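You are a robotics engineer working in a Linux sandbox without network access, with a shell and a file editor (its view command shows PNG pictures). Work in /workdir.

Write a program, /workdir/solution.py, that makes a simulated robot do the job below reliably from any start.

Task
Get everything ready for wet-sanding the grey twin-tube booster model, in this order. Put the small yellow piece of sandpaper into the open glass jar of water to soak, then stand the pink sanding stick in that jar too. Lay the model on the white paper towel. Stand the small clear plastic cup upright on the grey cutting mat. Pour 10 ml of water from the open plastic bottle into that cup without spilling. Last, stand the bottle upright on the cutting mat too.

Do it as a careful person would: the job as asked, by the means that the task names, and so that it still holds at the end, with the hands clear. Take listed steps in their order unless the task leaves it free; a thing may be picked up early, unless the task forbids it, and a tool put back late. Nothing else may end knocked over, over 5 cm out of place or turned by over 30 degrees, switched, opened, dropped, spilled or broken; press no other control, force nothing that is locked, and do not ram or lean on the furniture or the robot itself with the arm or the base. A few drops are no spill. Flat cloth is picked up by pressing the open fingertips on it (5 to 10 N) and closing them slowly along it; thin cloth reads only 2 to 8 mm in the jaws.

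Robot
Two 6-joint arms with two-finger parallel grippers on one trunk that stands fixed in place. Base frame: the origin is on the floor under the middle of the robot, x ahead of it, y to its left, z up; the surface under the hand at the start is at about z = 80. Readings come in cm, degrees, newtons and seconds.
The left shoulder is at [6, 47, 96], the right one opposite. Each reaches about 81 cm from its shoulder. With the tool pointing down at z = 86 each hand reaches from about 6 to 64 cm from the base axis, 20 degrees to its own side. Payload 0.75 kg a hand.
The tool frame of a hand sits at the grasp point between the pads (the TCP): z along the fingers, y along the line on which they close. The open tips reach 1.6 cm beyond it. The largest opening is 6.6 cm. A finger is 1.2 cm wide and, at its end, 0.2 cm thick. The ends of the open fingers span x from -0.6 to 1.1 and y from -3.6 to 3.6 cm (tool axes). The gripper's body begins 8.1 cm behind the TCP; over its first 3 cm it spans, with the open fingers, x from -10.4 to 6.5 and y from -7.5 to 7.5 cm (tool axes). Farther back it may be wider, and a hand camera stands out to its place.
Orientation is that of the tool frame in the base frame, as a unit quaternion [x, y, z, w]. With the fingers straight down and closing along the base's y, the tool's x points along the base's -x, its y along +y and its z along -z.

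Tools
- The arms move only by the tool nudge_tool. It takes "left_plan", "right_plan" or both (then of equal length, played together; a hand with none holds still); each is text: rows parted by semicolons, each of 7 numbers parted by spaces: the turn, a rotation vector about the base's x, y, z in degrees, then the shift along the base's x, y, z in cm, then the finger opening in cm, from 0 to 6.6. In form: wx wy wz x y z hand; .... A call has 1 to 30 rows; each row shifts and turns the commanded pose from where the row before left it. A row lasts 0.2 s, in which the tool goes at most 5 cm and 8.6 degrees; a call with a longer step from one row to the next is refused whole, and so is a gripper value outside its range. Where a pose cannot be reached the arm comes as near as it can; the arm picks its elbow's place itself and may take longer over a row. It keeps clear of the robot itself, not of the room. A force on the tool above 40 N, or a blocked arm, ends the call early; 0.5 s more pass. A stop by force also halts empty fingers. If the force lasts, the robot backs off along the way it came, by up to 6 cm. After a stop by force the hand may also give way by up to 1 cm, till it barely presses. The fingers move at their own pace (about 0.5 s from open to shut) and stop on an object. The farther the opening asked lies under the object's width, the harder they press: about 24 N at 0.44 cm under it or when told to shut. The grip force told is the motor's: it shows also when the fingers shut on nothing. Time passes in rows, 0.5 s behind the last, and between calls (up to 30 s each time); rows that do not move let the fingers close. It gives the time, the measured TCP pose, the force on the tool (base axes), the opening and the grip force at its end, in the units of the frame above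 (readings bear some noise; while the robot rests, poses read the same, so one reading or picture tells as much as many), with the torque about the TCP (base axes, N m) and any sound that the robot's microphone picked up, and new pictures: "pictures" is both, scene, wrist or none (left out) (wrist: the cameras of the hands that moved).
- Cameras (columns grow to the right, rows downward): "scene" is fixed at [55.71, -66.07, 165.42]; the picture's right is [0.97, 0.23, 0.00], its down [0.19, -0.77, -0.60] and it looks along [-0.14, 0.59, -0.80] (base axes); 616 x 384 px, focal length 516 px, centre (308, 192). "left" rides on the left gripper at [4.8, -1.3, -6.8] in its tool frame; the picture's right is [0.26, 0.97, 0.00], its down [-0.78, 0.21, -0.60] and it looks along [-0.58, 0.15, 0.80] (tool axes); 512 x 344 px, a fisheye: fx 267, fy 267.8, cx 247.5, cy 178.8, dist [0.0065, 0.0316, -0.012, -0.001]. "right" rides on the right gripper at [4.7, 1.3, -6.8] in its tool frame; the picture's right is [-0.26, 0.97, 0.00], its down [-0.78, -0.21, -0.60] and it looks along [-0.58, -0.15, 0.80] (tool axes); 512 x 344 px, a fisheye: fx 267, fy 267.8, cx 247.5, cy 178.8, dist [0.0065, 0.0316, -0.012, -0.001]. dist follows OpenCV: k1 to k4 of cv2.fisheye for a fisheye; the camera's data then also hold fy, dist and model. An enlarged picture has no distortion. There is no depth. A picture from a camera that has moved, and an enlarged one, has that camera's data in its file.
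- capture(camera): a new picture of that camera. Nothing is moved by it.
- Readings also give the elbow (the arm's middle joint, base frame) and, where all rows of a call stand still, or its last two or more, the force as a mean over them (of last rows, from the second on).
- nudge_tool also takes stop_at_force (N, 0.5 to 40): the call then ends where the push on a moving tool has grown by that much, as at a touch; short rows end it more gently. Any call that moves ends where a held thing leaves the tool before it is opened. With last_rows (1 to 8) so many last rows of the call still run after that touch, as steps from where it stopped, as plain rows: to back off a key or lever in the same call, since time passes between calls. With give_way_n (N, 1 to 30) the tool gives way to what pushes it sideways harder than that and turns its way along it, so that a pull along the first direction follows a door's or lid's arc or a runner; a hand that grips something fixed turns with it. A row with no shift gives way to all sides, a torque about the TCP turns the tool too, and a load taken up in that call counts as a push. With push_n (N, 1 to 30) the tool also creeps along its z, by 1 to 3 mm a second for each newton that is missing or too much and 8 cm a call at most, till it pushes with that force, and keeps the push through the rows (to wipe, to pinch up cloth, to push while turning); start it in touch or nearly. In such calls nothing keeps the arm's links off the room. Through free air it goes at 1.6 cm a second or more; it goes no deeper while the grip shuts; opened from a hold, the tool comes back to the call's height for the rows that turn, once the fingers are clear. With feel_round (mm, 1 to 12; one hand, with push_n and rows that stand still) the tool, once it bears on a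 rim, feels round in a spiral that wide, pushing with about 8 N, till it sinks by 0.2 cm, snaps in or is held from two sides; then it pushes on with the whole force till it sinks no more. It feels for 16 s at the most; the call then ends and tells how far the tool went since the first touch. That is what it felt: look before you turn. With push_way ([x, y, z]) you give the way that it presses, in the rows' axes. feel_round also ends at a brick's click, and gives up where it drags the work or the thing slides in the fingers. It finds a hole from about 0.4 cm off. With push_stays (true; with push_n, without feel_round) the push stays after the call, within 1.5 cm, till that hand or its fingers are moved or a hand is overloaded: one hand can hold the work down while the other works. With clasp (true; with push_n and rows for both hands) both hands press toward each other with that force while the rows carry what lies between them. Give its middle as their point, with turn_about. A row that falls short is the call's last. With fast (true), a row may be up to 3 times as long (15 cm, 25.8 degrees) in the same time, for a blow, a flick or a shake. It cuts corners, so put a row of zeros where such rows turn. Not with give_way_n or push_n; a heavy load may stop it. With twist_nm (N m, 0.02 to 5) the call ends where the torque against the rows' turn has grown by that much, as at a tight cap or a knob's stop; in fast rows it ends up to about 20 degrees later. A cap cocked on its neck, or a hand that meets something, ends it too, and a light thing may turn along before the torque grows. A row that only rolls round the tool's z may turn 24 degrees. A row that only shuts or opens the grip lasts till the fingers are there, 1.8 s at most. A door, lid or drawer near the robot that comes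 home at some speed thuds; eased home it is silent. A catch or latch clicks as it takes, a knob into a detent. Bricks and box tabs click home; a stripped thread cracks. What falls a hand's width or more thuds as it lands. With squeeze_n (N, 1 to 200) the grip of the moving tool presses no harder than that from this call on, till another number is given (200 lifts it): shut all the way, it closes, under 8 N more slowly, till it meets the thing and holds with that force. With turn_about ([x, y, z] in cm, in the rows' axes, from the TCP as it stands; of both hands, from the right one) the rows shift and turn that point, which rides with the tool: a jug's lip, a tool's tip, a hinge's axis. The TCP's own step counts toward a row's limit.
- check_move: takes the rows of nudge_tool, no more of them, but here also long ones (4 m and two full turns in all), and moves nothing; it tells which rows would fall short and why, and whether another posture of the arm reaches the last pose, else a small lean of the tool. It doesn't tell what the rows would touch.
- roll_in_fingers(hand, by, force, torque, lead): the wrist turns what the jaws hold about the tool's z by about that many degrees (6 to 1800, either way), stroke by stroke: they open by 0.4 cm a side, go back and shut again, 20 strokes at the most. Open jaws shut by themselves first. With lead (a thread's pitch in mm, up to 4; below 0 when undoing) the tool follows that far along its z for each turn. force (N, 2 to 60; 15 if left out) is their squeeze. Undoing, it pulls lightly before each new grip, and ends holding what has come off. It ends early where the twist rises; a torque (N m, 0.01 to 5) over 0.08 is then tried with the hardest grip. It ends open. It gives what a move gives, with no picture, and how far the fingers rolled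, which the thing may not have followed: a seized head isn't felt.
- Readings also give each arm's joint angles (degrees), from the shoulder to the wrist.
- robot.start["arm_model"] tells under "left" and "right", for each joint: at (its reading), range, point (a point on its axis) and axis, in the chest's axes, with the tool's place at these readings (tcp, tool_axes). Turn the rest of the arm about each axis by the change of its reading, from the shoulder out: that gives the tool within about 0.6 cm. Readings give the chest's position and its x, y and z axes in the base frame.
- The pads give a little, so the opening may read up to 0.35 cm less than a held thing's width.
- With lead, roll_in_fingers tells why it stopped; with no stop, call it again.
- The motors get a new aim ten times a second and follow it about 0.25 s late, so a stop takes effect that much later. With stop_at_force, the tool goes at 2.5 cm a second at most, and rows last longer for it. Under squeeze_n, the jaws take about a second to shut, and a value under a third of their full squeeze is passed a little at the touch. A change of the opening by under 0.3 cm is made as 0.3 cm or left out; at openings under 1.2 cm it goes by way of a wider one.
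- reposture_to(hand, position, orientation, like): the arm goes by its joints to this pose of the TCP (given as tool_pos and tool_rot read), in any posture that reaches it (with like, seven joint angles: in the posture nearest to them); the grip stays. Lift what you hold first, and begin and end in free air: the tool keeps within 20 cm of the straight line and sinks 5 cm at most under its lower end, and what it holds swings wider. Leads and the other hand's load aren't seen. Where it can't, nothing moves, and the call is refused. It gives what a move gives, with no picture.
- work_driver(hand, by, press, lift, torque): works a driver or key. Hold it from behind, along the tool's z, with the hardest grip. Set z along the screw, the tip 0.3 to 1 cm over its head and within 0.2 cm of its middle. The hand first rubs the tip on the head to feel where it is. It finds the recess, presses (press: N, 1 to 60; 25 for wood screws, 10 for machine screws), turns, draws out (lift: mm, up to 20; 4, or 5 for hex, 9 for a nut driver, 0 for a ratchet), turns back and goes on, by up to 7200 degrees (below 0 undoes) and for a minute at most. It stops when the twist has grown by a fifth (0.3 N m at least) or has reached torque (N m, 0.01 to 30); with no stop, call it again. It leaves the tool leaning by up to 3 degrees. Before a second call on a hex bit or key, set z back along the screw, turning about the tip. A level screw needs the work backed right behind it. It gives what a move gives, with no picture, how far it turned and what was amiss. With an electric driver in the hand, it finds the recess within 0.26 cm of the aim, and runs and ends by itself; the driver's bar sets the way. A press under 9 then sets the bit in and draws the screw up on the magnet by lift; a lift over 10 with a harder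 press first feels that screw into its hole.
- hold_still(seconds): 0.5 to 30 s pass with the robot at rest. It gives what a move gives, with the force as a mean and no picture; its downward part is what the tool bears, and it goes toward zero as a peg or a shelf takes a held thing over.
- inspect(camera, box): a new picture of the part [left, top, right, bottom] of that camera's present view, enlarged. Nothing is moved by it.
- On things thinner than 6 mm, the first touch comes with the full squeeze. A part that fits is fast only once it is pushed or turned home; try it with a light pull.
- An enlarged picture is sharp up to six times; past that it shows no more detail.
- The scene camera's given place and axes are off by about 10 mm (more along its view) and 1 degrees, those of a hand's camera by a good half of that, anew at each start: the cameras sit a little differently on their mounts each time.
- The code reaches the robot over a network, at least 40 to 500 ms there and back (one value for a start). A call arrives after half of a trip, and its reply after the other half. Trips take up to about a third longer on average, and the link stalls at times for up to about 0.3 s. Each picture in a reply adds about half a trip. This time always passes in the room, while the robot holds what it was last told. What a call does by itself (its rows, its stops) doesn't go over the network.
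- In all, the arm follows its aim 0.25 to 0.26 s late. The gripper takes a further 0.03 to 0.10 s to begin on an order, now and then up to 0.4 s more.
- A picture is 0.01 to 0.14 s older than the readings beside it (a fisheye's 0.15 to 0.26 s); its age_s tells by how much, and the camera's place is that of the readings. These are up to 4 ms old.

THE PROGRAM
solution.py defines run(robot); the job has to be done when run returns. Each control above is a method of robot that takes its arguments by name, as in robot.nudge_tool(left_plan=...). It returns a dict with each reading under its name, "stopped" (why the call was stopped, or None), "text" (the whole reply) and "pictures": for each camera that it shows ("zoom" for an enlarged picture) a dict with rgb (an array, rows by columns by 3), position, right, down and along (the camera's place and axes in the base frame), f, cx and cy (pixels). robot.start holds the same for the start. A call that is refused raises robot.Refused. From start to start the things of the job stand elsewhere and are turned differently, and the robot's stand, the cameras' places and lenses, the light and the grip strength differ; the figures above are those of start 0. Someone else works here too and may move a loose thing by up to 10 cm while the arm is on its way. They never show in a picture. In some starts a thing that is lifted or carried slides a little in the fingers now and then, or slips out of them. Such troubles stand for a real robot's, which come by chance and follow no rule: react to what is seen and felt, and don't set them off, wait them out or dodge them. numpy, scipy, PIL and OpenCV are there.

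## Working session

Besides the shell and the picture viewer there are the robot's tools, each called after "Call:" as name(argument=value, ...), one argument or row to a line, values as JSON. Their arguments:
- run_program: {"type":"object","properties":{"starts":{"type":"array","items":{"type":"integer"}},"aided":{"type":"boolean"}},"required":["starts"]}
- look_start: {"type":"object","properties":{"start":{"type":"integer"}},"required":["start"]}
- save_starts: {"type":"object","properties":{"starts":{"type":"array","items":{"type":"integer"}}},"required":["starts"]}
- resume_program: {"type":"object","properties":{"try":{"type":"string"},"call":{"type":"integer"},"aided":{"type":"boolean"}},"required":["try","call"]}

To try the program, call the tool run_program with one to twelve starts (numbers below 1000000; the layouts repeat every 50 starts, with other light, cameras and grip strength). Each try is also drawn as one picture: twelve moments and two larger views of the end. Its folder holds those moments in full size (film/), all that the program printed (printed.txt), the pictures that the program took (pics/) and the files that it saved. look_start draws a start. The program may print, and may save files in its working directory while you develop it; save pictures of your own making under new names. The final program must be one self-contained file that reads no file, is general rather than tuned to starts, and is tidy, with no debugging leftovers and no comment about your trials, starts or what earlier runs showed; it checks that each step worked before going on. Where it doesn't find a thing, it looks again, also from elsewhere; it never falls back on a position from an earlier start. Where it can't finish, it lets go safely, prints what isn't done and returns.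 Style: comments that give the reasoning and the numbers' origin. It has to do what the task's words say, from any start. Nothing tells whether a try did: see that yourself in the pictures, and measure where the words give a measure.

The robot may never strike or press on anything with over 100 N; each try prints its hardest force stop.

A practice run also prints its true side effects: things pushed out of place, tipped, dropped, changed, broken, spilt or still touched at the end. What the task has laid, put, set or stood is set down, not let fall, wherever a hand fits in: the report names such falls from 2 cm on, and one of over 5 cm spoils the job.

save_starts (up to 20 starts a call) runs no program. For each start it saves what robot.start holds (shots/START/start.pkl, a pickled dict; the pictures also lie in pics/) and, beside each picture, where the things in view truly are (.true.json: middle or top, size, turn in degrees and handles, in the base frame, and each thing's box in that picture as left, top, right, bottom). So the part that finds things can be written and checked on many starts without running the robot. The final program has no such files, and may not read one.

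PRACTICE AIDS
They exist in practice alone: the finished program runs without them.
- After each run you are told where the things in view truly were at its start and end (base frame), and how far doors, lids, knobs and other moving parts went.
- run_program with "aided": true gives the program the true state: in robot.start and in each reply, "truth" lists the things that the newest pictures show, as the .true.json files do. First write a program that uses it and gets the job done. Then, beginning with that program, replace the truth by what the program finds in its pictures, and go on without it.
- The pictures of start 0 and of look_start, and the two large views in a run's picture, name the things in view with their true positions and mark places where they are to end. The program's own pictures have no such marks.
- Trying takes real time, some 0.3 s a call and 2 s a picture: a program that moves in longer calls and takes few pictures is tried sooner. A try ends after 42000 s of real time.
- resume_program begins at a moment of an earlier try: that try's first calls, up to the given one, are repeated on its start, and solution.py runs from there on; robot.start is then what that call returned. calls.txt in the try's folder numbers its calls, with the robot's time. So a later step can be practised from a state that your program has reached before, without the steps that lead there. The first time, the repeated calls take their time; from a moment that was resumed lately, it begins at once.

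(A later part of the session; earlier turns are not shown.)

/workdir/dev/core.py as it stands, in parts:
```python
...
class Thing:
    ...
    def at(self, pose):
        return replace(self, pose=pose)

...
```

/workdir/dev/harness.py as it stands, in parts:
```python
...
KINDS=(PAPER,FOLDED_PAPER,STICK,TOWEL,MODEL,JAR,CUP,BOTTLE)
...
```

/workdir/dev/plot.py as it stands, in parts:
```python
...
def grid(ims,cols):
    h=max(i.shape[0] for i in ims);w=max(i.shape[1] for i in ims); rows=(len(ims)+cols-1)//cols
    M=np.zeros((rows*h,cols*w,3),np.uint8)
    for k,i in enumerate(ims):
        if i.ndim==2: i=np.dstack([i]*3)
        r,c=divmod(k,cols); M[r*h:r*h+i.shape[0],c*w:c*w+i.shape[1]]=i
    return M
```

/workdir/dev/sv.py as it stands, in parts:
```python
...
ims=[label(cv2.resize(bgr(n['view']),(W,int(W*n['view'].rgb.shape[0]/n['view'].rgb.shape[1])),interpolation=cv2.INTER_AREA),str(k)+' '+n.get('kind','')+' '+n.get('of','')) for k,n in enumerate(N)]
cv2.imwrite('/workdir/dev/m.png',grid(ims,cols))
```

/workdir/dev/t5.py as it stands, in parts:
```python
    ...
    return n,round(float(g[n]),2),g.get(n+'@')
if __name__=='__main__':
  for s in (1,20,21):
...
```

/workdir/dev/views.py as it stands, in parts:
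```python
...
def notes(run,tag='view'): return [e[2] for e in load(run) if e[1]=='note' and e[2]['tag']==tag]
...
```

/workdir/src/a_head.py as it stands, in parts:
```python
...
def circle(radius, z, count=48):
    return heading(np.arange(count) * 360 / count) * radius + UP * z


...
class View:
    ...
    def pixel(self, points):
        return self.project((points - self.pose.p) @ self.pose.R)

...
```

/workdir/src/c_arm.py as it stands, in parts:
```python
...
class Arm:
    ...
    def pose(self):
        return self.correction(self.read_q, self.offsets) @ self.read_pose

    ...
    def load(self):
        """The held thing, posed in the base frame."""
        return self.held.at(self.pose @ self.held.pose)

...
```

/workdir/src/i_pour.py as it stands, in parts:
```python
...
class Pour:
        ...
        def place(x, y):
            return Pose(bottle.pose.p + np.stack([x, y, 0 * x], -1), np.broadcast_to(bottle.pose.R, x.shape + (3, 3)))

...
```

Call:
run_program(
  starts=[0,3,11,29],
  aided=true,
)

```text
start 0: the program ran to its end; ended at 387 s after 192 calls; force stops 0; side effects: none; picture: runs/020_start0/film.png
truly, at the start (base frame, cm): curled sandpaper middle [33.5, -16.5, 80.2], its own corners [[33.5, -13.6, 80.0], [30.8, -17.6, 80.0], [33.6, -19.4, 80.0], [36.2, -15.4, 80.0]], 100% lying open; rinse jar middle [34.8, -9.7, 83.7], turned -178.0 degrees; fine sanding stick middle [31.9, 6.3, 80.4], turned -98.0 degrees; twin booster model middle [60.3, -10.3, 81.8], turned -126.0 degrees; paper towel middle [41.0, -37.0, 80.0], its own corners [[32.4, -23.5, 80.3], [34.1, -51.4, 80.1], [49.6, -50.5, 80.0], [47.9, -22.6, 80.3]], 100% lying open; water cup middle [45.5, 7.7, 81.9], turned 168.0 degrees; cutting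 mat top [67.5, -9.0, 80.2], turned -90.0 degrees; water bottle middle [43.5, -3.9, 88.1], turned 44.0 degrees; unpainted model wing middle [55.0, 22.5, 80.2], turned -95.0 degrees; stirring stick middle [51.5, 32.0, 80.1], turned -87.0 degrees; black clamp handle middle [62.5, 15.5, 80.7], turned to -0.0 degrees (shut 0.0, open 40.0); cutting mat middle [67.2, -14.9, 80.1], turned -90.0 degrees; spring clamp middle [63.7, 16.7, 80.6], turned -52.0 degrees
truly, at the end (base frame, cm): rinse jar middle [34.8, -9.7, 83.7], turned -179.0 degrees; fine sanding stick middle [33.2, -9.0, 87.4], turned -24.0 degrees; twin booster model middle [60.3, -10.3, 81.8], turned -126.0 degrees; paper towel middle [41.0, -37.0, 80.0], its own corners [[32.4, -23.5, 80.3], [34.1, -51.4, 80.1], [49.6, -50.5, 80.0], [47.9, -22.6, 80.3]], 100% lying open; water cup middle [45.5, 7.7, 81.9], turned 168.0 degrees; cutting mat top [67.5, -9.0, 80.2], turned -90.0 degrees; water bottle middle [43.5, -3.9, 88.1], turned 44.0 degrees
truly, parts that move: black clamp handle turns from 0 (shut) to 40 (open) degrees: -0 at the start, -0 to -0 on the way, -0 at the end; shaker switch turns from -13 (shut) to 13 (open) degrees: -13 at the start, -13 to -13 on the way, -13 at the end
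calibrated on 5 + 6 pictures, to 0.25 px
done: sandpaper into the jar
done: sanding stick into the jar
trying again, as no hand can get at the model
trying again, as no hand can get at the model
trying again, as no hand can get at the model
trying again, as no hand can get at the model
giving up, as 4 tries with the model failed
not done: model onto the towel; cup onto the mat; 10 ml into the cup, bottle onto the mat

start 3: the program ran to its end; ended at 499 s after 315 calls; force stops 0; side effects: none; picture: runs/020_start3/film.png
truly, at the start (base frame, cm): curled sandpaper middle [33.5, -16.5, 80.2], its own corners [[33.5, -13.6, 80.0], [30.8, -17.6, 80.0], [33.6, -19.4, 80.0], [36.2, -15.4, 80.0]], 100% lying open; rinse jar middle [41.7, -13.8, 83.7], turned -61.0 degrees; fine sanding stick middle [29.0, 6.8, 80.4], turned -133.0 degrees; twin booster model middle [60.3, -10.4, 81.8], turned -126.0 degrees; paper towel middle [41.0, -37.0, 80.0], its own corners [[32.4, -23.6, 80.3], [34.1, -51.4, 80.1], [49.6, -50.5, 80.0], [47.9, -22.6, 80.3]], 100% lying open; water cup middle [45.5, -2.8, 81.9], turned 175.0 degrees; cutting mat top [67.5, -9.0, 80.2], turned -90.0 degrees; water bottle middle [38.4, 22.2, 88.1], turned 86.0 degrees; unpainted model wing middle [55.0, 22.5, 80.2], turned -95.0 degrees; cutting mat middle [67.2, -14.9, 80.1], turned -90.0 degrees; display base middle [58.0, -47.5, 81.0], turned -90.0 degrees; black clamp handle middle [62.5, 15.5, 80.7], turned to -0.0 degrees (shut 0.0, open 40.0); stirring stick middle [51.5, 32.0, 80.1], turned -87.0 degrees; spring clamp middle [63.7, 16.7, 80.6], turned -52.0 degrees
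truly, at the end (base frame, cm): curled sandpaper middle [41.8, -13.7, 80.9], its own corners [[42.9, -11.2, 80.7], [39.4, -14.2, 80.4], [40.4, -15.7, 80.6], [44.5, -13.4, 80.7]], 74% lying open; rinse jar middle [41.9, -13.7, 83.7], turned -61.0 degrees; fine sanding stick middle [42.9, -14.8, 87.1], turned -50.0 degrees; twin booster model middle [41.0, -37.3, 81.7], turned -86.0 degrees; paper towel middle [41.0, -36.9, 80.0], its own corners [[32.6, -23.4, 80.4], [34.1, -51.3, 80.1], [49.5, -50.5, 80.0], [48.0, -22.6, 80.3]], 100% lying open; water cup middle [55.5, 2.9, 82.1], turned -149.0 degrees; cutting mat top [67.5, -9.0, 80.2], turned -90.0 degrees; water bottle middle [57.0, -3.6, 88.3], turned 40.0 degrees
truly, parts that move: black clamp handle turns from 0 (shut) to 40 (open) degrees: -0 at the start, -0 to -0 on the way, -0 at the end; shaker jar holder turns from -50 (shut) to 50 (open) degrees: 0 at the start, 0 to 0 on the way, 0 at the end; booth fan switch turns from -13 (shut) to 13 (open) degrees: -13 at the start, -13 to -13 on the way, -13 at the end; booth light switch turns from -13 (shut) to 13 (open) degrees: -13 at the start, -13 to -13 on the way, -13 at the end; shaker switch turns from -13 (shut) to 13 (open) degrees: -13 at the start, -13 to -13 on the way, -13 at the end
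calibrated on 6 + 6 pictures, to 0.28 px
done: sandpaper into the jar
done: sanding stick into the jar
done: model onto the towel
done: cup onto the mat
poured 10.0 ml
done: 10 ml into the cup, bottle onto the mat

start 11: the program ran to its end; ended at 476 s after 276 calls; force stops 0; side effects: none; picture: runs/020_start11/film.png
truly, at the start (base frame, cm): curled sandpaper middle [33.5, -21.5, 80.2], its own corners [[33.5, -18.6, 80.0], [30.8, -22.6, 80.0], [33.6, -24.4, 80.0], [36.2, -20.4, 80.0]], 100% lying open; rinse jar middle [42.1, -20.3, 83.7], turned 118.0 degrees; fine sanding stick middle [25.3, -9.7, 80.4], turned 89.0 degrees; twin booster model middle [60.3, -15.4, 81.8], turned -126.0 degrees; paper towel middle [41.0, -42.0, 80.0], its own corners [[32.4, -28.6, 80.3], [34.1, -56.4, 80.1], [49.6, -55.5, 80.0], [47.9, -27.6, 80.3]], 100% lying open; water cup middle [33.7, -11.9, 81.9], turned 149.0 degrees; cutting mat top [67.5, -14.0, 80.2], turned -90.0 degrees; water bottle middle [38.4, -2.6, 88.1], turned -105.0 degrees; unpainted model wing middle [55.0, 17.5, 80.2], turned -95.0 degrees; black clamp handle middle [62.5, 10.5, 80.7], turned to -0.0 degrees (shut 0.0, open 40.0); stirring stick middle [51.5, 27.0, 80.1], turned -87.0 degrees
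truly, at the end (base frame, cm): rinse jar middle [42.1, -20.4, 83.7], turned 118.0 degrees; fine sanding stick middle [43.0, -22.0, 87.6], turned 119.0 degrees; twin booster model middle [65.0, -15.6, 81.8], turned -100.0 degrees; paper towel middle [41.0, -42.0, 80.0], its own corners [[32.4, -28.6, 80.3], [34.1, -56.4, 80.1], [49.6, -55.5, 80.0], [47.9, -27.6, 80.3]], 100% lying open; water cup middle [53.8, -8.5, 82.1], turned -159.0 degrees; cutting mat top [67.5, -14.0, 80.2], turned -90.0 degrees; water bottle middle [38.4, -2.6, 88.1], turned -105.0 degrees; paint shaker plug middle [35.0, 60.3, 88.0], turned 0.0 degrees
truly, parts that move: black clamp handle turns from 0 (shut) to 40 (open) degrees: -0 at the start, -0 to -0 on the way, -0 at the end; shaker jar holder turns from -50 (shut) to 50 (open) degrees: 0 at the start, 0 to 0 on the way, 0 at the end; shaker switch turns from -13 (shut) to 13 (open) degrees: -13 at the start, -13 to -13 on the way, -13 at the end
calibrated on 5 + 6 pictures, to 0.25 px
done: sandpaper into the jar
done: sanding stick into the jar
done: model onto the towel
done: cup onto the mat
trying again, as no hand can get at the bottle
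trying again, as no hand can get at the bottle
trying again, as no hand can get at the bottle
trying again, as no hand can get at the bottle
giving up, as 4 tries with the bottle failed
not done: 10 ml into the cup, bottle onto the mat

start 29: the program ran to its end; ended at 407 s after 293 calls; force stops 0; side effects: none; picture: runs/020_start29/film.png
truly, at the start (base frame, cm): curled sandpaper middle [38.5, -21.5, 80.2], its own corners [[38.5, -18.6, 80.0], [35.8, -22.6, 80.0], [38.6, -24.4, 80.0], [41.2, -20.4, 80.0]], 100% lying open; rinse jar middle [46.0, -23.5, 83.7], turned -160.0 degrees; fine sanding stick middle [34.4, -14.7, 80.4], turned 15.0 degrees; twin booster model middle [65.3, -15.4, 81.8], turned -126.0 degrees; paper towel middle [46.0, -42.0, 80.0], its own corners [[37.4, -28.6, 80.3], [39.1, -56.4, 80.1], [54.6, -55.5, 80.0], [52.9, -27.6, 80.3]], 100% lying open; water cup middle [44.1, -4.6, 81.9], turned -40.0 degrees; cutting mat top [72.5, -14.0, 80.2], turned -90.0 degrees; water bottle middle [41.9, 18.5, 88.1], turned 99.0 degrees; unpainted model wing middle [60.0, 17.5, 80.2], turned -95.0 degrees; stirring stick middle [56.5, 27.0, 80.1], turned -87.0 degrees
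truly, at the end (base frame, cm): curled sandpaper middle [45.7, -23.6, 80.7], its own corners [[45.6, -20.9, 80.5], [43.7, -24.9, 80.4], [45.3, -26.1, 80.5], [48.2, -22.6, 80.4]], 82% lying open; rinse jar middle [45.9, -23.6, 83.7], turned -160.0 degrees; fine sanding stick middle [47.4, -24.4, 87.2], turned 151.0 degrees; twin booster model middle [65.1, -15.2, 81.8], turned -127.0 degrees; paper towel middle [46.0, -42.0, 80.0], its own corners [[37.4, -28.6, 80.3], [39.1, -56.4, 80.1], [54.6, -55.5, 80.0], [52.9, -27.6, 80.3]], 100% lying open; water cup middle [44.1, -4.6, 81.9], turned -40.0 degrees; cutting mat top [72.5, -14.0, 80.2], turned -90.0 degrees; water bottle middle [41.9, 18.5, 88.1], turned 99.0 degrees; paint shaker plug middle [40.0, 60.3, 88.0], turned 0.0 degrees
truly, parts that move: shaker switch turns from -13 (shut) to 13 (open) degrees: -13 at the start, -13 to -13 on the way, -13 at the end; black clamp handle turns from 0 (shut) to 40 (open) degrees: -0 at the start, -0 to -0 on the way, -0 at the end; shaker jar holder turns from -50 (shut) to 50 (open) degrees: 0 at the start, 0 to 0 on the way, 0 at the end; booth fan switch turns from -13 (shut) to 13 (open) degrees: -13 at the start, -13 to -13 on the way, -13 at the end
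calibrated on 5 + 6 pictures, to 0.25 px
done: sandpaper into the jar
done: sanding stick into the jar
the paper towel is 13.9 cm from where it was taken to be
trying again, as the model cannot be brought to its place as it is held
the paper towel is 11.0 cm from where it was taken to be
trying again, as the model cannot be brought to its place as it is held
trying again, as no hand can get at the model
trying again, as no hand can get at the model
giving up, as 4 tries with the model failed
not done: model onto the towel; cup onto the mat; 10 ml into the cup, bottle onto the mat
```

```bash
cd /workdir; grep -E '#|>>' runs/020_start3/log.txt | cut -c1-190; tail -2 runs/020_start3/log.txt
```

```text
  >> calibrated on 6 + 6 pictures, to 0.28 px
    # survey name=bottle moved=[38.08 22.   80.  ]/0.99
    # survey name=jar moved=[ 40.86 -14.    80.  ]/1.24
    # survey name=cup moved=[44.85 -3.   80.  ]/1.06
    # survey name=model moved=[ 59.85 -10.42  80.2 ]53/1.08
    # survey name=sanding stick moved=[28.55  6.7  80.  ]47/1.45
    # survey name=sandpaper moved=[ 32.8  -16.63  80.  ]56/1.82
    # survey name=paper towel moved=[ 39.98 -37.22  80.  ]93/1.24
    # step name=sandpaper mat=[ 66.41 -15.45  80.23]
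    # track name=bottle thing=[38.08 22.   80.  ] stayed=[37.86 20.67 80.  ]/0.03 moved=[33.08 11.93 80.  ]/0.09
    # track name=jar thing=[ 40.86 -14.    80.  ] stayed=[ 40.93 -14.    80.  ]/0.86 moved=[ 40.93 -14.    80.  ]/0.86
    # track name=sandpaper thing=[ 32.8  -16.63  80.  ]56 stayed=[ 32.72 -16.63  80.  ]56/1.33 moved=[ 32.72 -16.63  80.  ]-124/1.33
    # own name=sandpaper thing=[ 32.72 -16.63  80.  ]56 stayed=[ 32.76 -16.48  80.  ]56/0.85
    # track name=bottle thing=[38.08 22.   80.  ] stayed=[38.15 22.9  80.  ]/0.14 moved=[38.88 25.73 80.  ]/0.14
    # track name=jar thing=[ 40.86 -14.    80.  ] stayed=[ 40.86 -14.    80.  ]/0.72 moved=[ 40.86 -14.    80.  ]/0.72
    # track name=sandpaper thing=[ 32.76 -16.48  80.  ]56 stayed=[ 32.69 -16.7   80.  ]56/1.30 moved=[ 32.69 -16.7   80.  ]56/1.30
    # own name=sandpaper thing=[ 32.69 -16.7   80.  ]56 stayed=[ 32.81 -16.43  80.  ]56/0.78
    # track name=bottle thing=[38.08 22.   80.  ] stayed=[38.08 22.   80.  ]/0.00 moved=[36.15 11.98 80.  ]/0.09
    # track name=jar thing=[ 40.86 -14.    80.  ] stayed=[ 40.86 -14.    80.  ]/0.72 moved=[ 40.86 -14.    80.  ]/0.72
    # track name=sandpaper thing=[ 32.81 -16.43  80.  ]56 stayed=[ 32.73 -16.66  80.  ]56/1.26 moved=[ 32.73 -16.66  80.  ]-124/1.26
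    # own name=sandpaper thing=[ 32.73 -16.66  80.  ]56 stayed=[ 32.81 -16.43  80.  ]56/0.73
    # at name=sandpaper miss=[0.16 0.11 0.08] thing=[ 32.81 -16.43  80.  ]56
    # width name=sandpaper width=0.23 side=right
    # width name=sandpaper width=0.18 side=right
    # width name=sandpaper width=0.18 side=right
    # track name=bottle thing=[38.08 22.   80.  ] stayed=[38.08 22.   80.  ]/0.00 moved=[47.35  8.94 80.  ]/0.15
    # track name=jar thing=[ 40.86 -14.    80.  ] stayed=[ 40.86 -14.    80.  ]/0.71 moved=[ 40.86 -14.    80.  ]/0.71
    # own name=jar thing=[ 40.86 -14.    80.  ] stayed=[ 41.02 -13.92  80.  ]/0.51
    # track name=jar thing=[ 41.02 -13.92  80.  ] stayed=[ 41.17 -13.84  80.  ]/0.72 moved=[ 41.17 -13.87  80.  ]/0.72
    # paper thing=[ 41.17 -13.84  80.  ] share=1.00
  >> done: sandpaper into the jar
    # step name=sanding stick mat=[ 66.41 -15.45  80.23]
    # track name=bottle thing=[38.08 22.   80.  ] stayed=[38.01 22.14 80.  ]/0.79 moved=[38.01 22.14 80.  ]/0.79
    # track name=jar thing=[ 41.17 -13.84  80.  ] stayed=[ 41.1  -13.92  80.  ]/0.53 moved=[ 41.1  -13.92  80.  ]/0.53
    # track name=sanding stick thing=[28.55  6.7  80.  ]47 stayed=[28.55  6.7  80.  ]47/1.28 moved=[28.55  6.7  80.  ]47/1.28
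    # own name=sanding stick thing=[28.55  6.7  80.  ]47 stayed=[28.55  6.78 80.  ]46/0.76
    # track name=bottle thing=[38.08 22.   80.  ] stayed=[38.01 22.14 80.  ]/0.80 moved=[38.01 22.14 80.  ]/0.80
    # track name=jar thing=[ 41.17 -13.84  80.  ] stayed=[ 41.1  -13.85  80.  ]/0.52 moved=[ 41.1  -13.85  80.  ]/0.52
    # track name=sanding stick thing=[28.55  6.78 80.  ]46 stayed=[28.55  6.7  80.  ]46/1.18 moved=[28.55  6.7  80.  ]46/1.18
    # own name=sanding stick thing=[28.55  6.7  80.  ]46 stayed=[28.55  6.85 80.  ]46/0.69
    # track name=bottle thing=[38.08 22.   80.  ] stayed=[38.01 22.14 80.  ]/0.79 moved=[38.01 22.14 80.  ]/0.79
    # track name=jar thing=[ 41.17 -13.84  80.  ] stayed=[ 41.1  -13.92  80.  ]/0.53 moved=[ 41.1  -13.92  80.  ]/0.53
    # track name=sanding stick thing=[28.55  6.85 80.  ]46 stayed=[28.55  6.7  80.  ]46/1.17 moved=[28.53  6.68 80.  ]46/1.18
    # own name=sanding stick thing=[28.55  6.7  80.  ]46 stayed=[28.51  6.81 80.  ]46/0.69
    # at name=sanding stick miss=[-0.02 -0.08 -0.04] thing=[28.51  6.81 80.  ]46
    # width name=sanding stick width=1.61 side=right
    # width name=sanding stick width=1.61 side=right
    # gauge name=sanding stick thing=[28.47  6.78 84.13]46 best=[0.   0.46] before=0.79 moved=[28.46  6.77 84.1 ]46/0.79 scores=[0.63 0.31 0.38]
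    # width name=sanding stick width=1.61 side=right
    # gauge name=sanding stick thing=[ 43.21 -16.35  95.38]130 best=[-0.07  0.  ] before=0.70 moved=[ 43.23 -16.37  95.45]130/0.71 scores=[0.45 0.35 0.43]
    # track name=bottle thing=[38.08 22.   80.  ] stayed=[38.08 22.   80.  ]/0.00 moved=[40.12  9.4  80.  ]/0.12
    # track name=jar thing=[ 41.17 -13.84  80.  ] stayed=[ 41.02 -13.84  80.  ]/0.70 moved=[ 41.02 -13.84  80.  ]/0.70
    # own name=jar thing=[ 41.02 -13.84  80.  ] stayed=[ 41.07 -13.72  80.  ]/0.39
    # stick moved=[ 41.95 -14.87  86.74]132/0.81 best=[312.    33.05] scores=[0.19 0.5  0.61]
  >> done: sanding stick into the jar
    # step name=model mat=[ 66.41 -15.45  80.23]
    # track name=bottle thing=[38.08 22.   80.  ] stayed=[38.23 21.78 80.  ]/0.67 moved=[38.23 21.78 80.  ]/0.67
    # track name=jar thing=[ 41.02 -13.84  80.  ] stayed=[ 41.02 -13.92  80.  ]/0.44 moved=[ 41.02 -13.92  80.  ]/0.44
    # track name=model thing=[ 59.85 -10.42  80.2 ]53 stayed=[ 59.85 -10.5   80.2 ]53/0.98 moved=[ 59.81 -10.53  80.2 ]53/0.98
    # own name=model thing=[ 59.85 -10.5   80.2 ]53 stayed=[ 59.88 -10.5   80.2 ]53/0.68
    # track name=bottle thing=[38.08 22.   80.  ] stayed=[38.23 21.78 80.  ]/0.67 moved=[38.23 21.78 80.  ]/0.67
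    # track name=jar thing=[ 41.02 -13.84  80.  ] stayed=[ 41.32 -14.    80.  ]/0.24 moved=[ 51.86 -10.05  80.2 ]/0.26
    # track name=model thing=[ 59.88 -10.5   80.2 ]53 stayed=[ 59.8  -10.35  80.2 ]53/0.93 moved=[ 59.82 -10.37  80.2 ]53/0.94
    # own name=model thing=[ 59.8  -10.35  80.2 ]53 stayed=[60.13 -9.99 80.2 ]54/0.60
    # track name=bottle thing=[38.08 22.   80.  ] stayed=[38.3  21.77 80.  ]/0.73 moved=[38.3  21.77 80.  ]/0.73
    # track name=jar thing=[ 41.02 -13.84  80.  ] stayed=[ 40.72 -13.54  80.  ]/0.28 moved=[51.42 -8.69 80.2 ]/0.24
    # track name=model thing=[60.13 -9.99 80.2 ]54 stayed=[ 59.83 -10.44  80.2 ]53/0.88 moved=[ 59.82 -10.38  80.2 ]54/0.88
    # own name=model thing=[ 59.83 -10.44  80.2 ]53 stayed=[60.18 -9.91 80.2 ]53/0.54
    # at name=model miss=[-0.02  0.07 -0.14] thing=[60.18 -9.91 80.2 ]53
    # width name=model width=2.94 side=right
    # width name=model width=2.94 side=right
    # gauge name=model thing=[ 60.16 -10.18  84.16]53 best=[-0.43  3.97] before=0.37 moved=[ 59.98 -10.42  84.18]53/0.49 scores=[ 0.42 -0.05  0.25]
    # width name=model width=2.94 side=right
    # gauge name=model thing=[ 40.14 -37.35  84.23]93 best=[4.02 6.5 ] before=0.26 moved=[ 39.92 -33.14  84.69]93/0.27 scores=[ 0.06  0.26 -0.07]
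    # track name=bottle thing=[38.08 22.   80.  ] stayed=[38.08 22.   80.  ]/0.00 moved=[29.05 10.6  80.  ]/0.01
    # track name=jar thing=[ 41.02 -13.84  80.  ] stayed=[ 40.95 -13.77  80.  ]/0.35 moved=[ 41.45 -14.27  80.  ]/0.32
    # track name=paper towel thing=[ 39.98 -37.22  80.  ]93 stayed=[ 39.9  -37.15  80.  ]92/0.94 moved=[ 42.08 -29.59  80.  ]91/0.62
    # own name=paper towel thing=[ 39.9  -37.15  80.  ]92 stayed=[ 39.93 -36.99  80.  ]93/0.45
    # down name=model miss=[0.06 0.06 0.  ]
    # track name=bottle thing=[38.08 22.   80.  ] stayed=[38.08 22.   80.  ]/0.00 moved=[26.37  9.11 80.  ]/0.02
    # track name=jar thing=[ 41.02 -13.84  80.  ] stayed=[ 40.95 -13.84  80.  ]/0.34 moved=[ 41.4  -14.27  80.  ]/0.30
    # track name=model thing=[ 39.93 -36.99  80.1 ]93 stayed=[ 39.86 -37.06  80.  ]92/0.67 moved=[ 39.87 -37.11  80.  ]92/0.66
  >> done: model onto the towel
    # step name=cup mat=[ 66.41 -15.45  80.23]
    # track name=bottle thing=[38.08 22.   80.  ] stayed=[38.08 22.   80.  ]/0.00 moved=[43.37 13.15 80.  ]/0.07
    # track name=jar thing=[ 41.02 -13.84  80.  ] stayed=[ 41.11 -14.29  80.  ]/0.42 moved=[ 41.02 -13.82  80.  ]/0.43
    # track name=cup thing=[44.85 -3.   80.  ] stayed=[44.85 -3.   80.  ]/0.46 moved=[44.85 -3.   80.  ]/0.46
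    # own name=cup thing=[44.85 -3.   80.  ] stayed=[44.85 -3.   80.  ]/0.00
    # track name=bottle thing=[38.08 22.   80.  ] stayed=[38.08 22.   80.  ]/0.00 moved=[44.88 13.9  80.  ]/0.11
    # track name=jar thing=[ 41.02 -13.84  80.  ] stayed=[ 41.1  -14.29  80.  ]/0.42 moved=[ 41.1  -14.34  80.  ]/0.42
    # track name=cup thing=[44.85 -3.   80.  ] stayed=[44.85 -3.07 80.  ]/0.56 moved=[44.85 -3.07 80.  ]/0.56
    # own name=cup thing=[44.85 -3.07 80.  ] stayed=[44.96 -3.1  80.  ]/0.34
    # track name=bottle thing=[38.08 22.   80.  ] stayed=[38.08 22.   80.  ]/0.00 moved=[44.16 10.59 80.  ]/0.06
    # track name=jar thing=[ 41.02 -13.84  80.  ] stayed=[ 41.1  -14.29  80.  ]/0.42 moved=[ 41.1  -14.27  80.  ]/0.42
    # track name=cup thing=[44.85 -3.07 80.  ] stayed=[44.85 -3.07 80.  ]/0.55 moved=[44.85 -3.07 80.  ]/0.55
    # own name=cup thing=[44.85 -3.07 80.  ] stayed=[44.96 -3.14 80.  ]/0.31
    # at name=cup miss=[-0.01 -0.02 -0.15] thing=[44.85 -3.07 80.  ]
    # width name=cup width=4.00 side=left
    # width name=cup width=4.00 side=left
    # width name=cup width=3.98 side=left
    # track name=bottle thing=[38.08 22.   80.  ] stayed=[38.08 22.   80.  ]/0.00 moved=[46.97 14.18 80.  ]/0.12
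    # track name=jar thing=[ 41.02 -13.84  80.  ] stayed=[ 41.03 -13.85  80.  ]/0.35 moved=[ 41.03 -13.9   80.  ]/0.35
    # down name=cup miss=[-0.02 -0.12 -0.15]
    # track name=bottle thing=[38.08 22.   80.  ] stayed=[38.08 22.   80.  ]/0.00 moved=[43.56  9.92 80.  ]/0.15
    # track name=jar thing=[ 41.02 -13.84  80.  ] stayed=[ 41.04 -14.36  80.  ]/0.41 moved=[ 41.03 -14.34  80.  ]/0.42
    # track name=cup thing=[54.99  2.5  80.23] stayed=[54.47  3.1  80.2 ]/0.23 moved=[62.49 13.78 80.  ]/0.28
    # track name=cup thing=[54.99  2.5  80.23] stayed=[54.92  2.5  80.2 ]/0.88 moved=[54.92  2.5  80.2 ]/0.88
  >> done: cup onto the mat
    # step name=bottle mat=[ 66.41 -15.45  80.23]
    # track name=jar thing=[ 41.02 -13.84  80.  ] stayed=[ 41.02 -13.84  80.  ]/0.00 moved=[28.27 -2.84 80.  ]/0.05
    # track name=bottle thing=[38.08 22.   80.  ] stayed=[38.   22.15 80.  ]/0.79 moved=[38.   22.15 80.  ]/0.79
    # own name=bottle thing=[38.   22.15 80.  ] stayed=[38.   22.15 80.  ]/0.00
    # track name=jar thing=[ 41.02 -13.84  80.  ] stayed=[ 41.02 -13.84  80.  ]/0.00 moved=[51.03 -1.82 80.2 ]/0.09
    # track name=bottle thing=[38.   22.15 80.  ] stayed=[38. 22. 80.]/0.95 moved=[38. 22. 80.]/0.95
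    # own name=bottle thing=[38. 22. 80.] stayed=[37.73 21.92 80.  ]/0.74
    # track name=jar thing=[ 41.02 -13.84  80.  ] stayed=[ 41.02 -13.84  80.  ]/0.00 moved=[50.1  -3.99 80.2 ]/0.11
    # track name=bottle thing=[37.73 21.92 80.  ] stayed=[38.03 21.99 80.  ]/0.92 moved=[38. 22. 80.]/0.93
    # own name=bottle thing=[38.03 21.99 80.  ] stayed=[37.88 21.92 80.  ]/0.77
    # at name=bottle miss=[ 0.02 -0.1  -0.02] thing=[37.88 21.92 80.  ]
    # width name=bottle width=5.56 side=left
    # width name=bottle width=5.56 side=left
    # gauge name=bottle thing=[37.64 22.4  83.64] best=[0.   0.63] before=0.87 moved=[37.57 22.39 83.64]/1.01 scores=[ 0.82  0.59 -0.  ]
    # width name=bottle width=5.56 side=left
    # gauge name=bottle thing=[47.4  -1.13 81.63] best=[-0.24 -3.  ] before=0.41 moved=[47.77 -1.23 81.37]/0.88 scores=[0.27 0.68 0.49]
    # track name=jar thing=[ 41.02 -13.84  80.  ] stayed=[ 41.02 -13.92  80.  ]/0.36 moved=[49.32 -2.34 80.  ]/0.31
    # track name=cup thing=[54.92  2.5  80.2 ] stayed=[54.83  2.51 80.2 ]/0.42 moved=[52.19  8.95 80.  ]/0.36
    # own name=cup thing=[54.83  2.51 80.2 ] stayed=[54.83  2.5  80.2 ]/0.44
    # cup thing=[54.83  2.5  80.2 ] stayed=[54.54  2.98 80.2 ]/0.16 tilt=0.00 time=439.10
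    # level content=5.77 clear=0.91
    # neck thing=[43.07 -3.5  84.59] moved=[42.78 -3.52 84.59]/0.73 best=[-0.29 -0.02] lack=35.42 clear=0.48 tilt=44.81
  >> poured 10.0 ml
    # width name=bottle width=5.56 side=left
    # gauge name=bottle thing=[56.62 -3.81 84.  ] best=[-0.41 -1.79] before=0.80 moved=[56.83 -3.95 83.58]/0.99 scores=[0.85 0.49 0.09]
    # track name=jar thing=[ 41.02 -13.84  80.  ] stayed=[ 41.03 -13.85  80.  ]/0.40 moved=[ 41.03 -13.9   80.  ]/0.40
    # down name=bottle miss=[ 0.06  0.13 -0.2 ]
    # track name=jar thing=[ 41.02 -13.84  80.  ] stayed=[ 41.18 -14.29  80.  ]/0.34 moved=[ 41.18 -14.27  80.  ]/0.34
    # track name=bottle thing=[56.51 -3.92 80.23] stayed=[56.28 -3.92 80.2 ]/1.04 moved=[56.28 -3.92 80.2 ]/1.04
  >> done: 10 ml into the cup, bottle onto the mat
  >> done: 10 ml into the cup, bottle onto the mat
315 499.2 real 881 +6.6 nudge_tool  left rows 28 pos [17.73, 32.93, 116.47] F [4.2, -5.3, 9.7] w 6.55  
```

View /workdir/runs/020_start3/film.png

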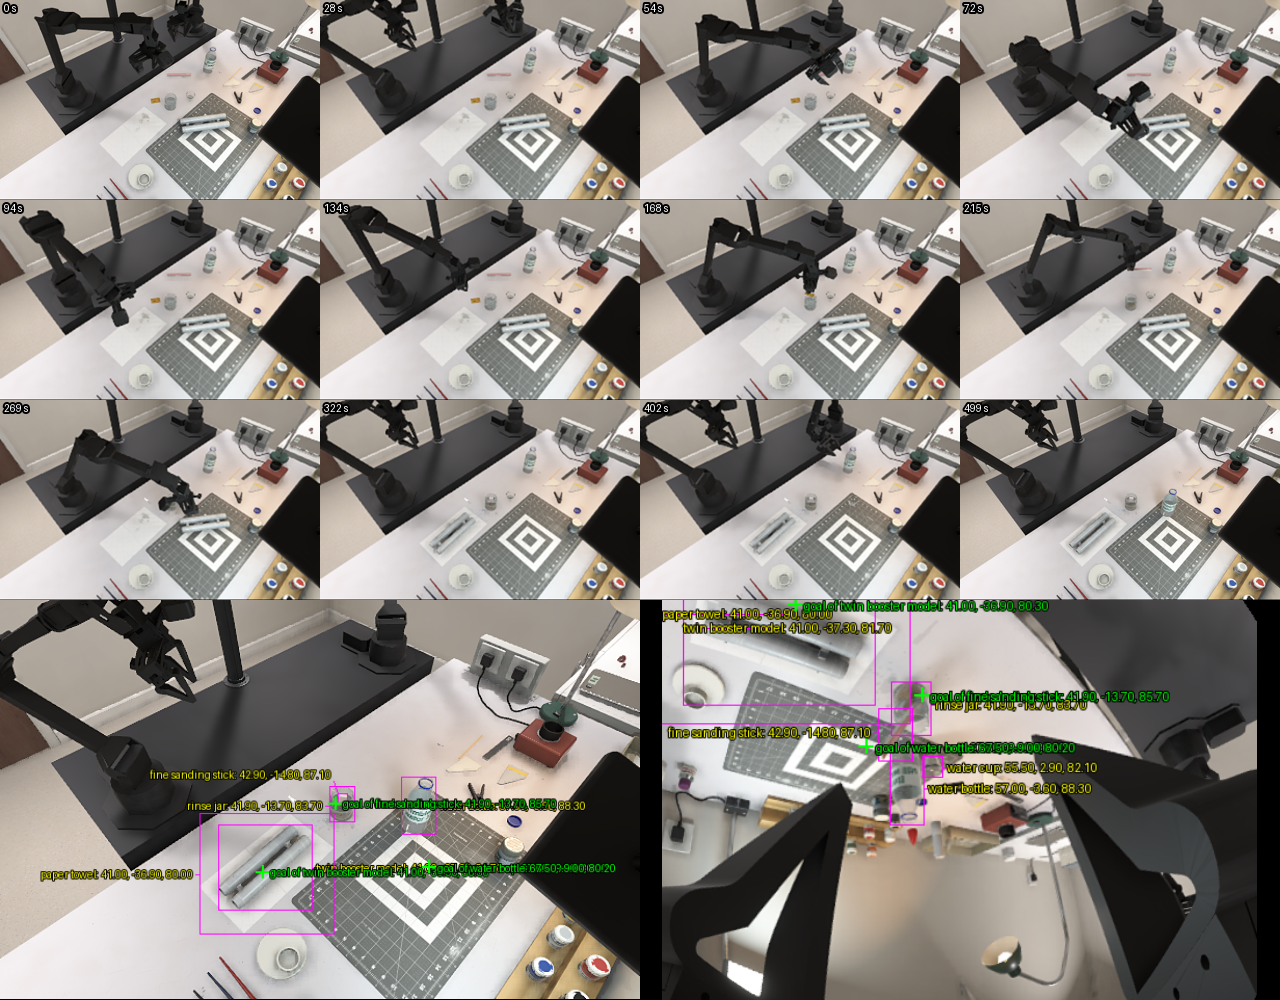

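```bash
cd /workdir && for s in 0 11 29; do echo == $s; grep -E 'survey|towel|stick moved|>>|name=model' runs/020_start$s/log.txt | cut -c1-170 | head -34; done
cat > dev/nv.py <<'EOF'
"""show noted views with the fitted outlines: nv.py RUN_START 'python filter on n' cols width"""
from harness import *; from plot import grid
import sys
def read(run):
    d=glob.glob('/workdir/runs/'+run.replace('_','_start'))[0]; out=[]
    with open(d+'/notes.pkl','rb') as f:
        while True:
            try: n=pickle.load(f)
            except EOFError: return out
            n['dir']=d; out.append(n)
def views(n):
    return [replace(v,rgb=cv2.imread(n['dir']+'/pics/'+v.rgb+'.png')[...,::-1].astype(np.float32)) if isinstance(v.rgb,str) else v for v in n.get('views',[])]
def bgr(v): return np.ascontiguousarray(np.clip(v.rgb,0,255).astype(np.uint8)[...,::-1])
def draw(im,v,pts,col=(0,0,255),r=1.2):
    for u in v.pixel(np.asarray(pts).reshape(-1,3)):
        if abs(u).max()<5000: cv2.circle(im,(int(round(u[0]*8)),int(round(u[1]*8))),int(r*8),col,-1,cv2.LINE_AA,3)
    return im
def fresh(t):
    return [k for k in KINDS if k.name==t.name and k.size==t.size][0].at(t.pose)
def outline(t): return t.pose.place(np.vstack([e.points for e in fresh(t).outline]))
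def tile(im,text,W):
    h,w=im.shape[:2]; s=min(W/w,W*.75/h); im=cv2.resize(im,None,fx=s,fy=s,interpolation=cv2.INTER_AREA); o=np.zeros((int(W*.75)+1,W+1,3),np.uint8); o[:im.shape[0],:im.shape[1]]=im
    cv2.putText(o,text,(4,14),0,.45,(0,0,255),1); return o
def picture(n,v,W,marks=True):
    im=bgr(v)
    for k,c in (('stayed',(0,200,0)),('moved',(0,0,255))):
        if k in n and marks: draw(im,v,outline(n[k][0]),c)
    if 'spots' in n and marks: draw(im,v,n['spots'],(255,0,0),.7)
    return tile(im,'%s %d %s %s'%(n['dir'].split('start')[1],n['call'],n['tag'],n.get('name','')[-6:]),W)
if __name__=='__main__':
    cols,W=int(sys.argv[3]),int(sys.argv[4]); ims=[]
    for run in sys.argv[1].split(','):
        for n in read(run):
            if eval(sys.argv[2],dict(tag=n['tag'],name=n.get('name',''),call=n['call'],n=n)): ims+=[picture(n,v,W,len(sys.argv)<6) for v in views(n)]
    print(len(ims)); cv2.imwrite('/workdir/dev/m.png',grid(ims[:24],cols))
EOF
cd dev && python3 nv.py 020_3,020_11 "tag=='survey'" 4 400
```

```text
== 0
  >> calibrated on 5 + 6 pictures, to 0.25 px
    # survey name=bottle moved=[43.5  -3.78 80.  ]/1.43
    # survey name=jar moved=[34.85 -9.58 80.  ]/1.31
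    # survey name=cup moved=[44.07  3.93 80.  ]/0.49
    # survey name=model moved=[60.62 -9.72 80.2 ]54/1.22
    # survey name=sanding stick moved=[31.92  6.38 80.  ]-98/1.41
    # survey name=sandpaper moved=[ 33.62 -16.38  80.  ]-122/1.64
    # survey name=paper towel moved=[ 42.86 -10.75  80.  ]89/1.01
  >> done: sandpaper into the jar
    # stick moved=[33.33 -8.72 86.53]-30/0.66 best=[150.27  36.3 ] scores=[ 0.65  0.11 -0.14]
  >> done: sanding stick into the jar
    # step name=model mat=[ 67.26 -14.72  80.17]
  >> trying again, as no hand can get at the model
    # track name=model thing=[60.62 -9.72 80.2 ]54 stayed=[60.7  -9.72 80.2 ]54/0.91 moved=[ 59.62 -11.28  80.2 ]55/0.86
    # track name=model thing=[60.7  -9.72 80.2 ]54 stayed=[60.63 -9.72 80.2 ]54/1.06 moved=[60.69 -9.66 80.2 ]54/1.06
  >> trying again, as no hand can get at the model
    # track name=model thing=[60.63 -9.72 80.2 ]54 stayed=[60.78 -9.64 80.2 ]55/0.91 moved=[ 59.63 -11.27  80.2 ]55/0.87
    # track name=model thing=[60.78 -9.64 80.2 ]55 stayed=[60.63 -9.78 80.2 ]54/1.05 moved=[60.62 -9.72 80.2 ]55/1.05
  >> trying again, as no hand can get at the model
    # track name=model thing=[60.63 -9.78 80.2 ]54 stayed=[60.79 -9.63 80.2 ]55/0.90 moved=[60.74 -9.67 80.2 ]55/0.90
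    # track name=model thing=[60.79 -9.63 80.2 ]55 stayed=[60.64 -9.7  80.2 ]54/1.04 moved=[60.63 -9.71 80.2 ]54/1.05
  >> trying again, as no hand can get at the model
    # track name=model thing=[60.64 -9.7  80.2 ]54 stayed=[60.65 -9.76 80.2 ]54/0.89 moved=[ 59.72 -11.26  80.2 ]55/0.86
    # track name=model thing=[60.65 -9.76 80.2 ]54 stayed=[60.65 -9.69 80.2 ]54/1.04 moved=[60.7 -9.7 80.2]54/1.04
  >> giving up, as 4 tries with the model failed
not done: model onto the towel; cup onto the mat; 10 ml into the cup, bottle onto the mat
== 11
  >> calibrated on 5 + 6 pictures, to 0.25 px
    # survey name=bottle moved=[38.35 -2.65 80.  ]/1.35
    # survey name=jar moved=[ 41.93 -20.35  80.  ]/1.32
    # survey name=cup moved=[ 33.57 -12.07  80.  ]/1.05
    # survey name=model moved=[ 59.83 -15.96  80.2 ]54/1.20
    # survey name=sanding stick moved=[25.23 -9.85 80.  ]-91/1.29
    # survey name=sandpaper moved=[ 33.38 -21.62  80.  ]-124/1.63
    # survey name=paper towel moved=[ 64.55 -16.44  80.2 ]90/1.17
  >> done: sandpaper into the jar
    # stick moved=[ 42.93 -22.14  86.32]118/0.87 best=[297.84  39.25] scores=[-0.1   0.46  0.74]
  >> done: sanding stick into the jar
    # step name=model mat=[ 67.07 -20.24  80.23]
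    # track name=model thing=[ 59.83 -15.96  80.2 ]54 stayed=[ 60.13 -15.74  80.2 ]54/0.81 moved=[ 60.13 -15.74  80.2 ]54/0.81
    # own name=model thing=[ 60.13 -15.74  80.2 ]54 stayed=[ 60.23 -15.77  80.2 ]54/0.64
    # track name=model thing=[ 60.23 -15.77  80.2 ]54 stayed=[ 60.23 -15.69  80.2 ]54/0.81 moved=[ 60.96 -14.63  80.2 ]53/0.82
    # own name=model thing=[ 60.23 -15.69  80.2 ]54 stayed=[ 60.26 -15.77  80.2 ]54/0.66
    # track name=model thing=[ 60.26 -15.77  80.2 ]54 stayed=[ 60.18 -15.77  80.2 ]54/0.72 moved=[ 60.86 -14.82  80.2 ]54/0.72
    # own name=model thing=[ 60.18 -15.77  80.2 ]54 stayed=[ 60.18 -15.88  80.2 ]54/0.61
    # at name=model miss=[0.09 0.12 0.35] thing=[ 60.18 -15.88  80.2 ]54
    # width name=model width=2.94 side=right
    # width name=model width=2.94 side=right
    # gauge name=model thing=[ 59.91 -16.44  83.92]54 best=[1.8  1.26] before=0.23 moved=[ 61.   -14.94  83.94]54/0.37 scores=[ 0.32 -0.07  0.2 ]
    # width name=model width=2.94 side=right
    # gauge name=model thing=[ 64.55 -16.55  84.09]81 best=[  3.93 -36.3 ] before=0.17 moved=[ 64.85 -14.9   81.88]80/0.38 scores=[0.21 0.09 0.31]
    # track name=paper towel thing=[ 64.55 -16.44  80.2 ]90 stayed=[ 64.62 -16.21  80.2 ]89/0.68 moved=[ 75.45 -17.13  80.2 ]1/0.79
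    # own name=paper towel thing=[ 64.62 -16.21  80.2 ]89 stayed=[ 64.65 -16.21  80.2 ]89/0.37
    # down name=model miss=[ 0.03  0.01 -0.02]
    # track name=model thing=[ 64.62 -16.21  80.3 ]79 stayed=[ 65.59 -16.88  80.2 ]81/0.61 moved=[ 65.56 -16.78  80.2 ]80/0.60
  >> done: model onto the towel
  >> done: cup onto the mat
  >> trying again, as no hand can get at the bottle
  >> trying again, as no hand can get at the bottle
  >> trying again, as no hand can get at the bottle
  >> trying again, as no hand can get at the bottle
== 29
  >> calibrated on 5 + 6 pictures, to 0.25 px
    # survey name=bottle moved=[41.43 18.72 80.  ]/1.06
    # survey name=jar moved=[ 45.7  -23.23  80.  ]/1.41
    # survey name=cup moved=[43.65 -4.35 80.  ]/1.10
    # survey name=model moved=[ 64.07 -16.19  80.2 ]55/1.14
    # survey name=sanding stick moved=[ 34.   -14.55  80.  ]15/1.36
    # survey name=sandpaper moved=[ 38.15 -21.3   80.  ]-122/1.71
    # survey name=paper towel moved=[54.34 -4.88 80.  ]64/0.87
  >> done: sandpaper into the jar
    # stick moved=[ 46.91 -23.93  86.73]150/0.84 best=[330.   33.2] scores=[-0.01  0.44  0.72]
  >> done: sanding stick into the jar
    # step name=model mat=[ 71.82 -19.59  80.25]
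    # track name=model thing=[ 64.07 -16.19  80.2 ]55 stayed=[ 64.14 -16.12  80.2 ]55/0.95 moved=[ 65.56 -14.06  80.2 ]55/1.05
    # own name=model thing=[ 64.14 -16.12  80.2 ]55 stayed=[ 64.39 -15.8   80.2 ]55/0.54
    # track name=model thing=[ 64.39 -15.8   80.2 ]55 stayed=[ 64.69 -15.42  80.2 ]55/0.79 moved=[ 64.07 -16.35  80.2 ]55/0.80
    # own name=model thing=[ 64.69 -15.42  80.2 ]55 stayed=[ 64.6  -15.54  80.2 ]54/0.55
    # track name=model thing=[ 64.6  -15.54  80.2 ]54 stayed=[ 64.23 -15.98  80.2 ]55/0.77 moved=[ 65.49 -14.23  80.2 ]54/0.82
    # own name=model thing=[ 64.23 -15.98  80.2 ]55 stayed=[ 63.94 -16.47  80.2 ]54/0.42
    # at name=model miss=[-0.08 -0.09 -0.06] thing=[ 63.94 -16.47  80.2 ]54
    # width name=model width=2.97 side=right
    # width name=model width=2.97 side=right
    # gauge name=model thing=[ 64.02 -16.7   84.24]54 best=[ 2.78 -8.85] before=0.26 moved=[ 65.85 -14.17  84.69]54/0.40 scores=[0.33 0.06 0.23]
    # width name=model width=2.97 side=right
    # gauge name=model thing=[54.31 -5.11 84.16]64 best=[ 1.39 -6.04] before=0.15 moved=[55.04 -3.64 84.33]64/0.30 scores=[0.25 0.11 0.13]
    # track name=paper towel thing=[54.34 -4.88 80.  ]64 stayed=[53.82 -5.18 80.  ]67/0.29 moved=[ 63.33 -15.46  80.2 ]-9/0.60
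  >> the paper towel is 13.9 cm from where it was taken to be
    # own name=paper towel thing=[ 63.33 -15.46  80.2 ]-9 stayed=[ 63.33 -15.46  80.2 ]-9/0.00
  >> trying again, as the model cannot be brought to its place as it is held
    # width name=model width=2.94 side=right
    # gauge name=model thing=[ 63.85 -16.36  83.91]54 best=[ 1.3 -6.9] before=0.30 moved=[ 64.78 -15.08  84.1 ]54/0.45 scores=[ 0.41 -0.02  0.19]
    # down name=model miss=[-0.05 -0.11  0.03]
    # track name=model thing=[ 63.94 -16.47  80.2 ]54 stayed=[ 64.16 -16.18  80.2 ]54/0.82 moved=[ 65.58 -14.19  80.2 ]54/0.89
    # track name=model thing=[ 64.16 -16.18  80.2 ]54 stayed=[ 64.31 -15.88  80.2 ]54/0.97 moved=[ 65.52 -14.21  80.2 ]54/1.09
    # track name=model thing=[ 64.31 -15.88  80.2 ]54 stayed=[ 64.32 -15.88  80.2 ]54/0.78 moved=[ 65.54 -14.16  80.2 ]54/0.83[ WARN:0@0.383] global loadsave.cpp:275 findDecoder imread_('/workdir/runs/020_start3/pics/036_zoom.png'): can't open/read file: check file path/integrity
Traceback (most recent call last):
  File "/workdir/dev/nv.py", line 34, in <module>
    if eval(sys.argv[2],dict(tag=n['tag'],name=n.get('name',''),call=n['call'],n=n)): ims+=[picture(n,v,W,len(sys.argv)<6) for v in views(n)]
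                                                                                                                                    ~~~~~^^^
  File "/workdir/dev/nv.py", line 12, in views
    return [replace(v,rgb=cv2.imread(n['dir']+'/pics/'+v.rgb+'.png')[...,::-1].astype(np.float32)) if isinstance(v.rgb,str) else v for v in n.get('views',[])]
                          ~~~~~~~~~~~~~~~~~~~~~~~~~~~~~~~~~~~~~~~~~~^^^^^^^^^^
TypeError: 'NoneType' object is not subscriptable
```

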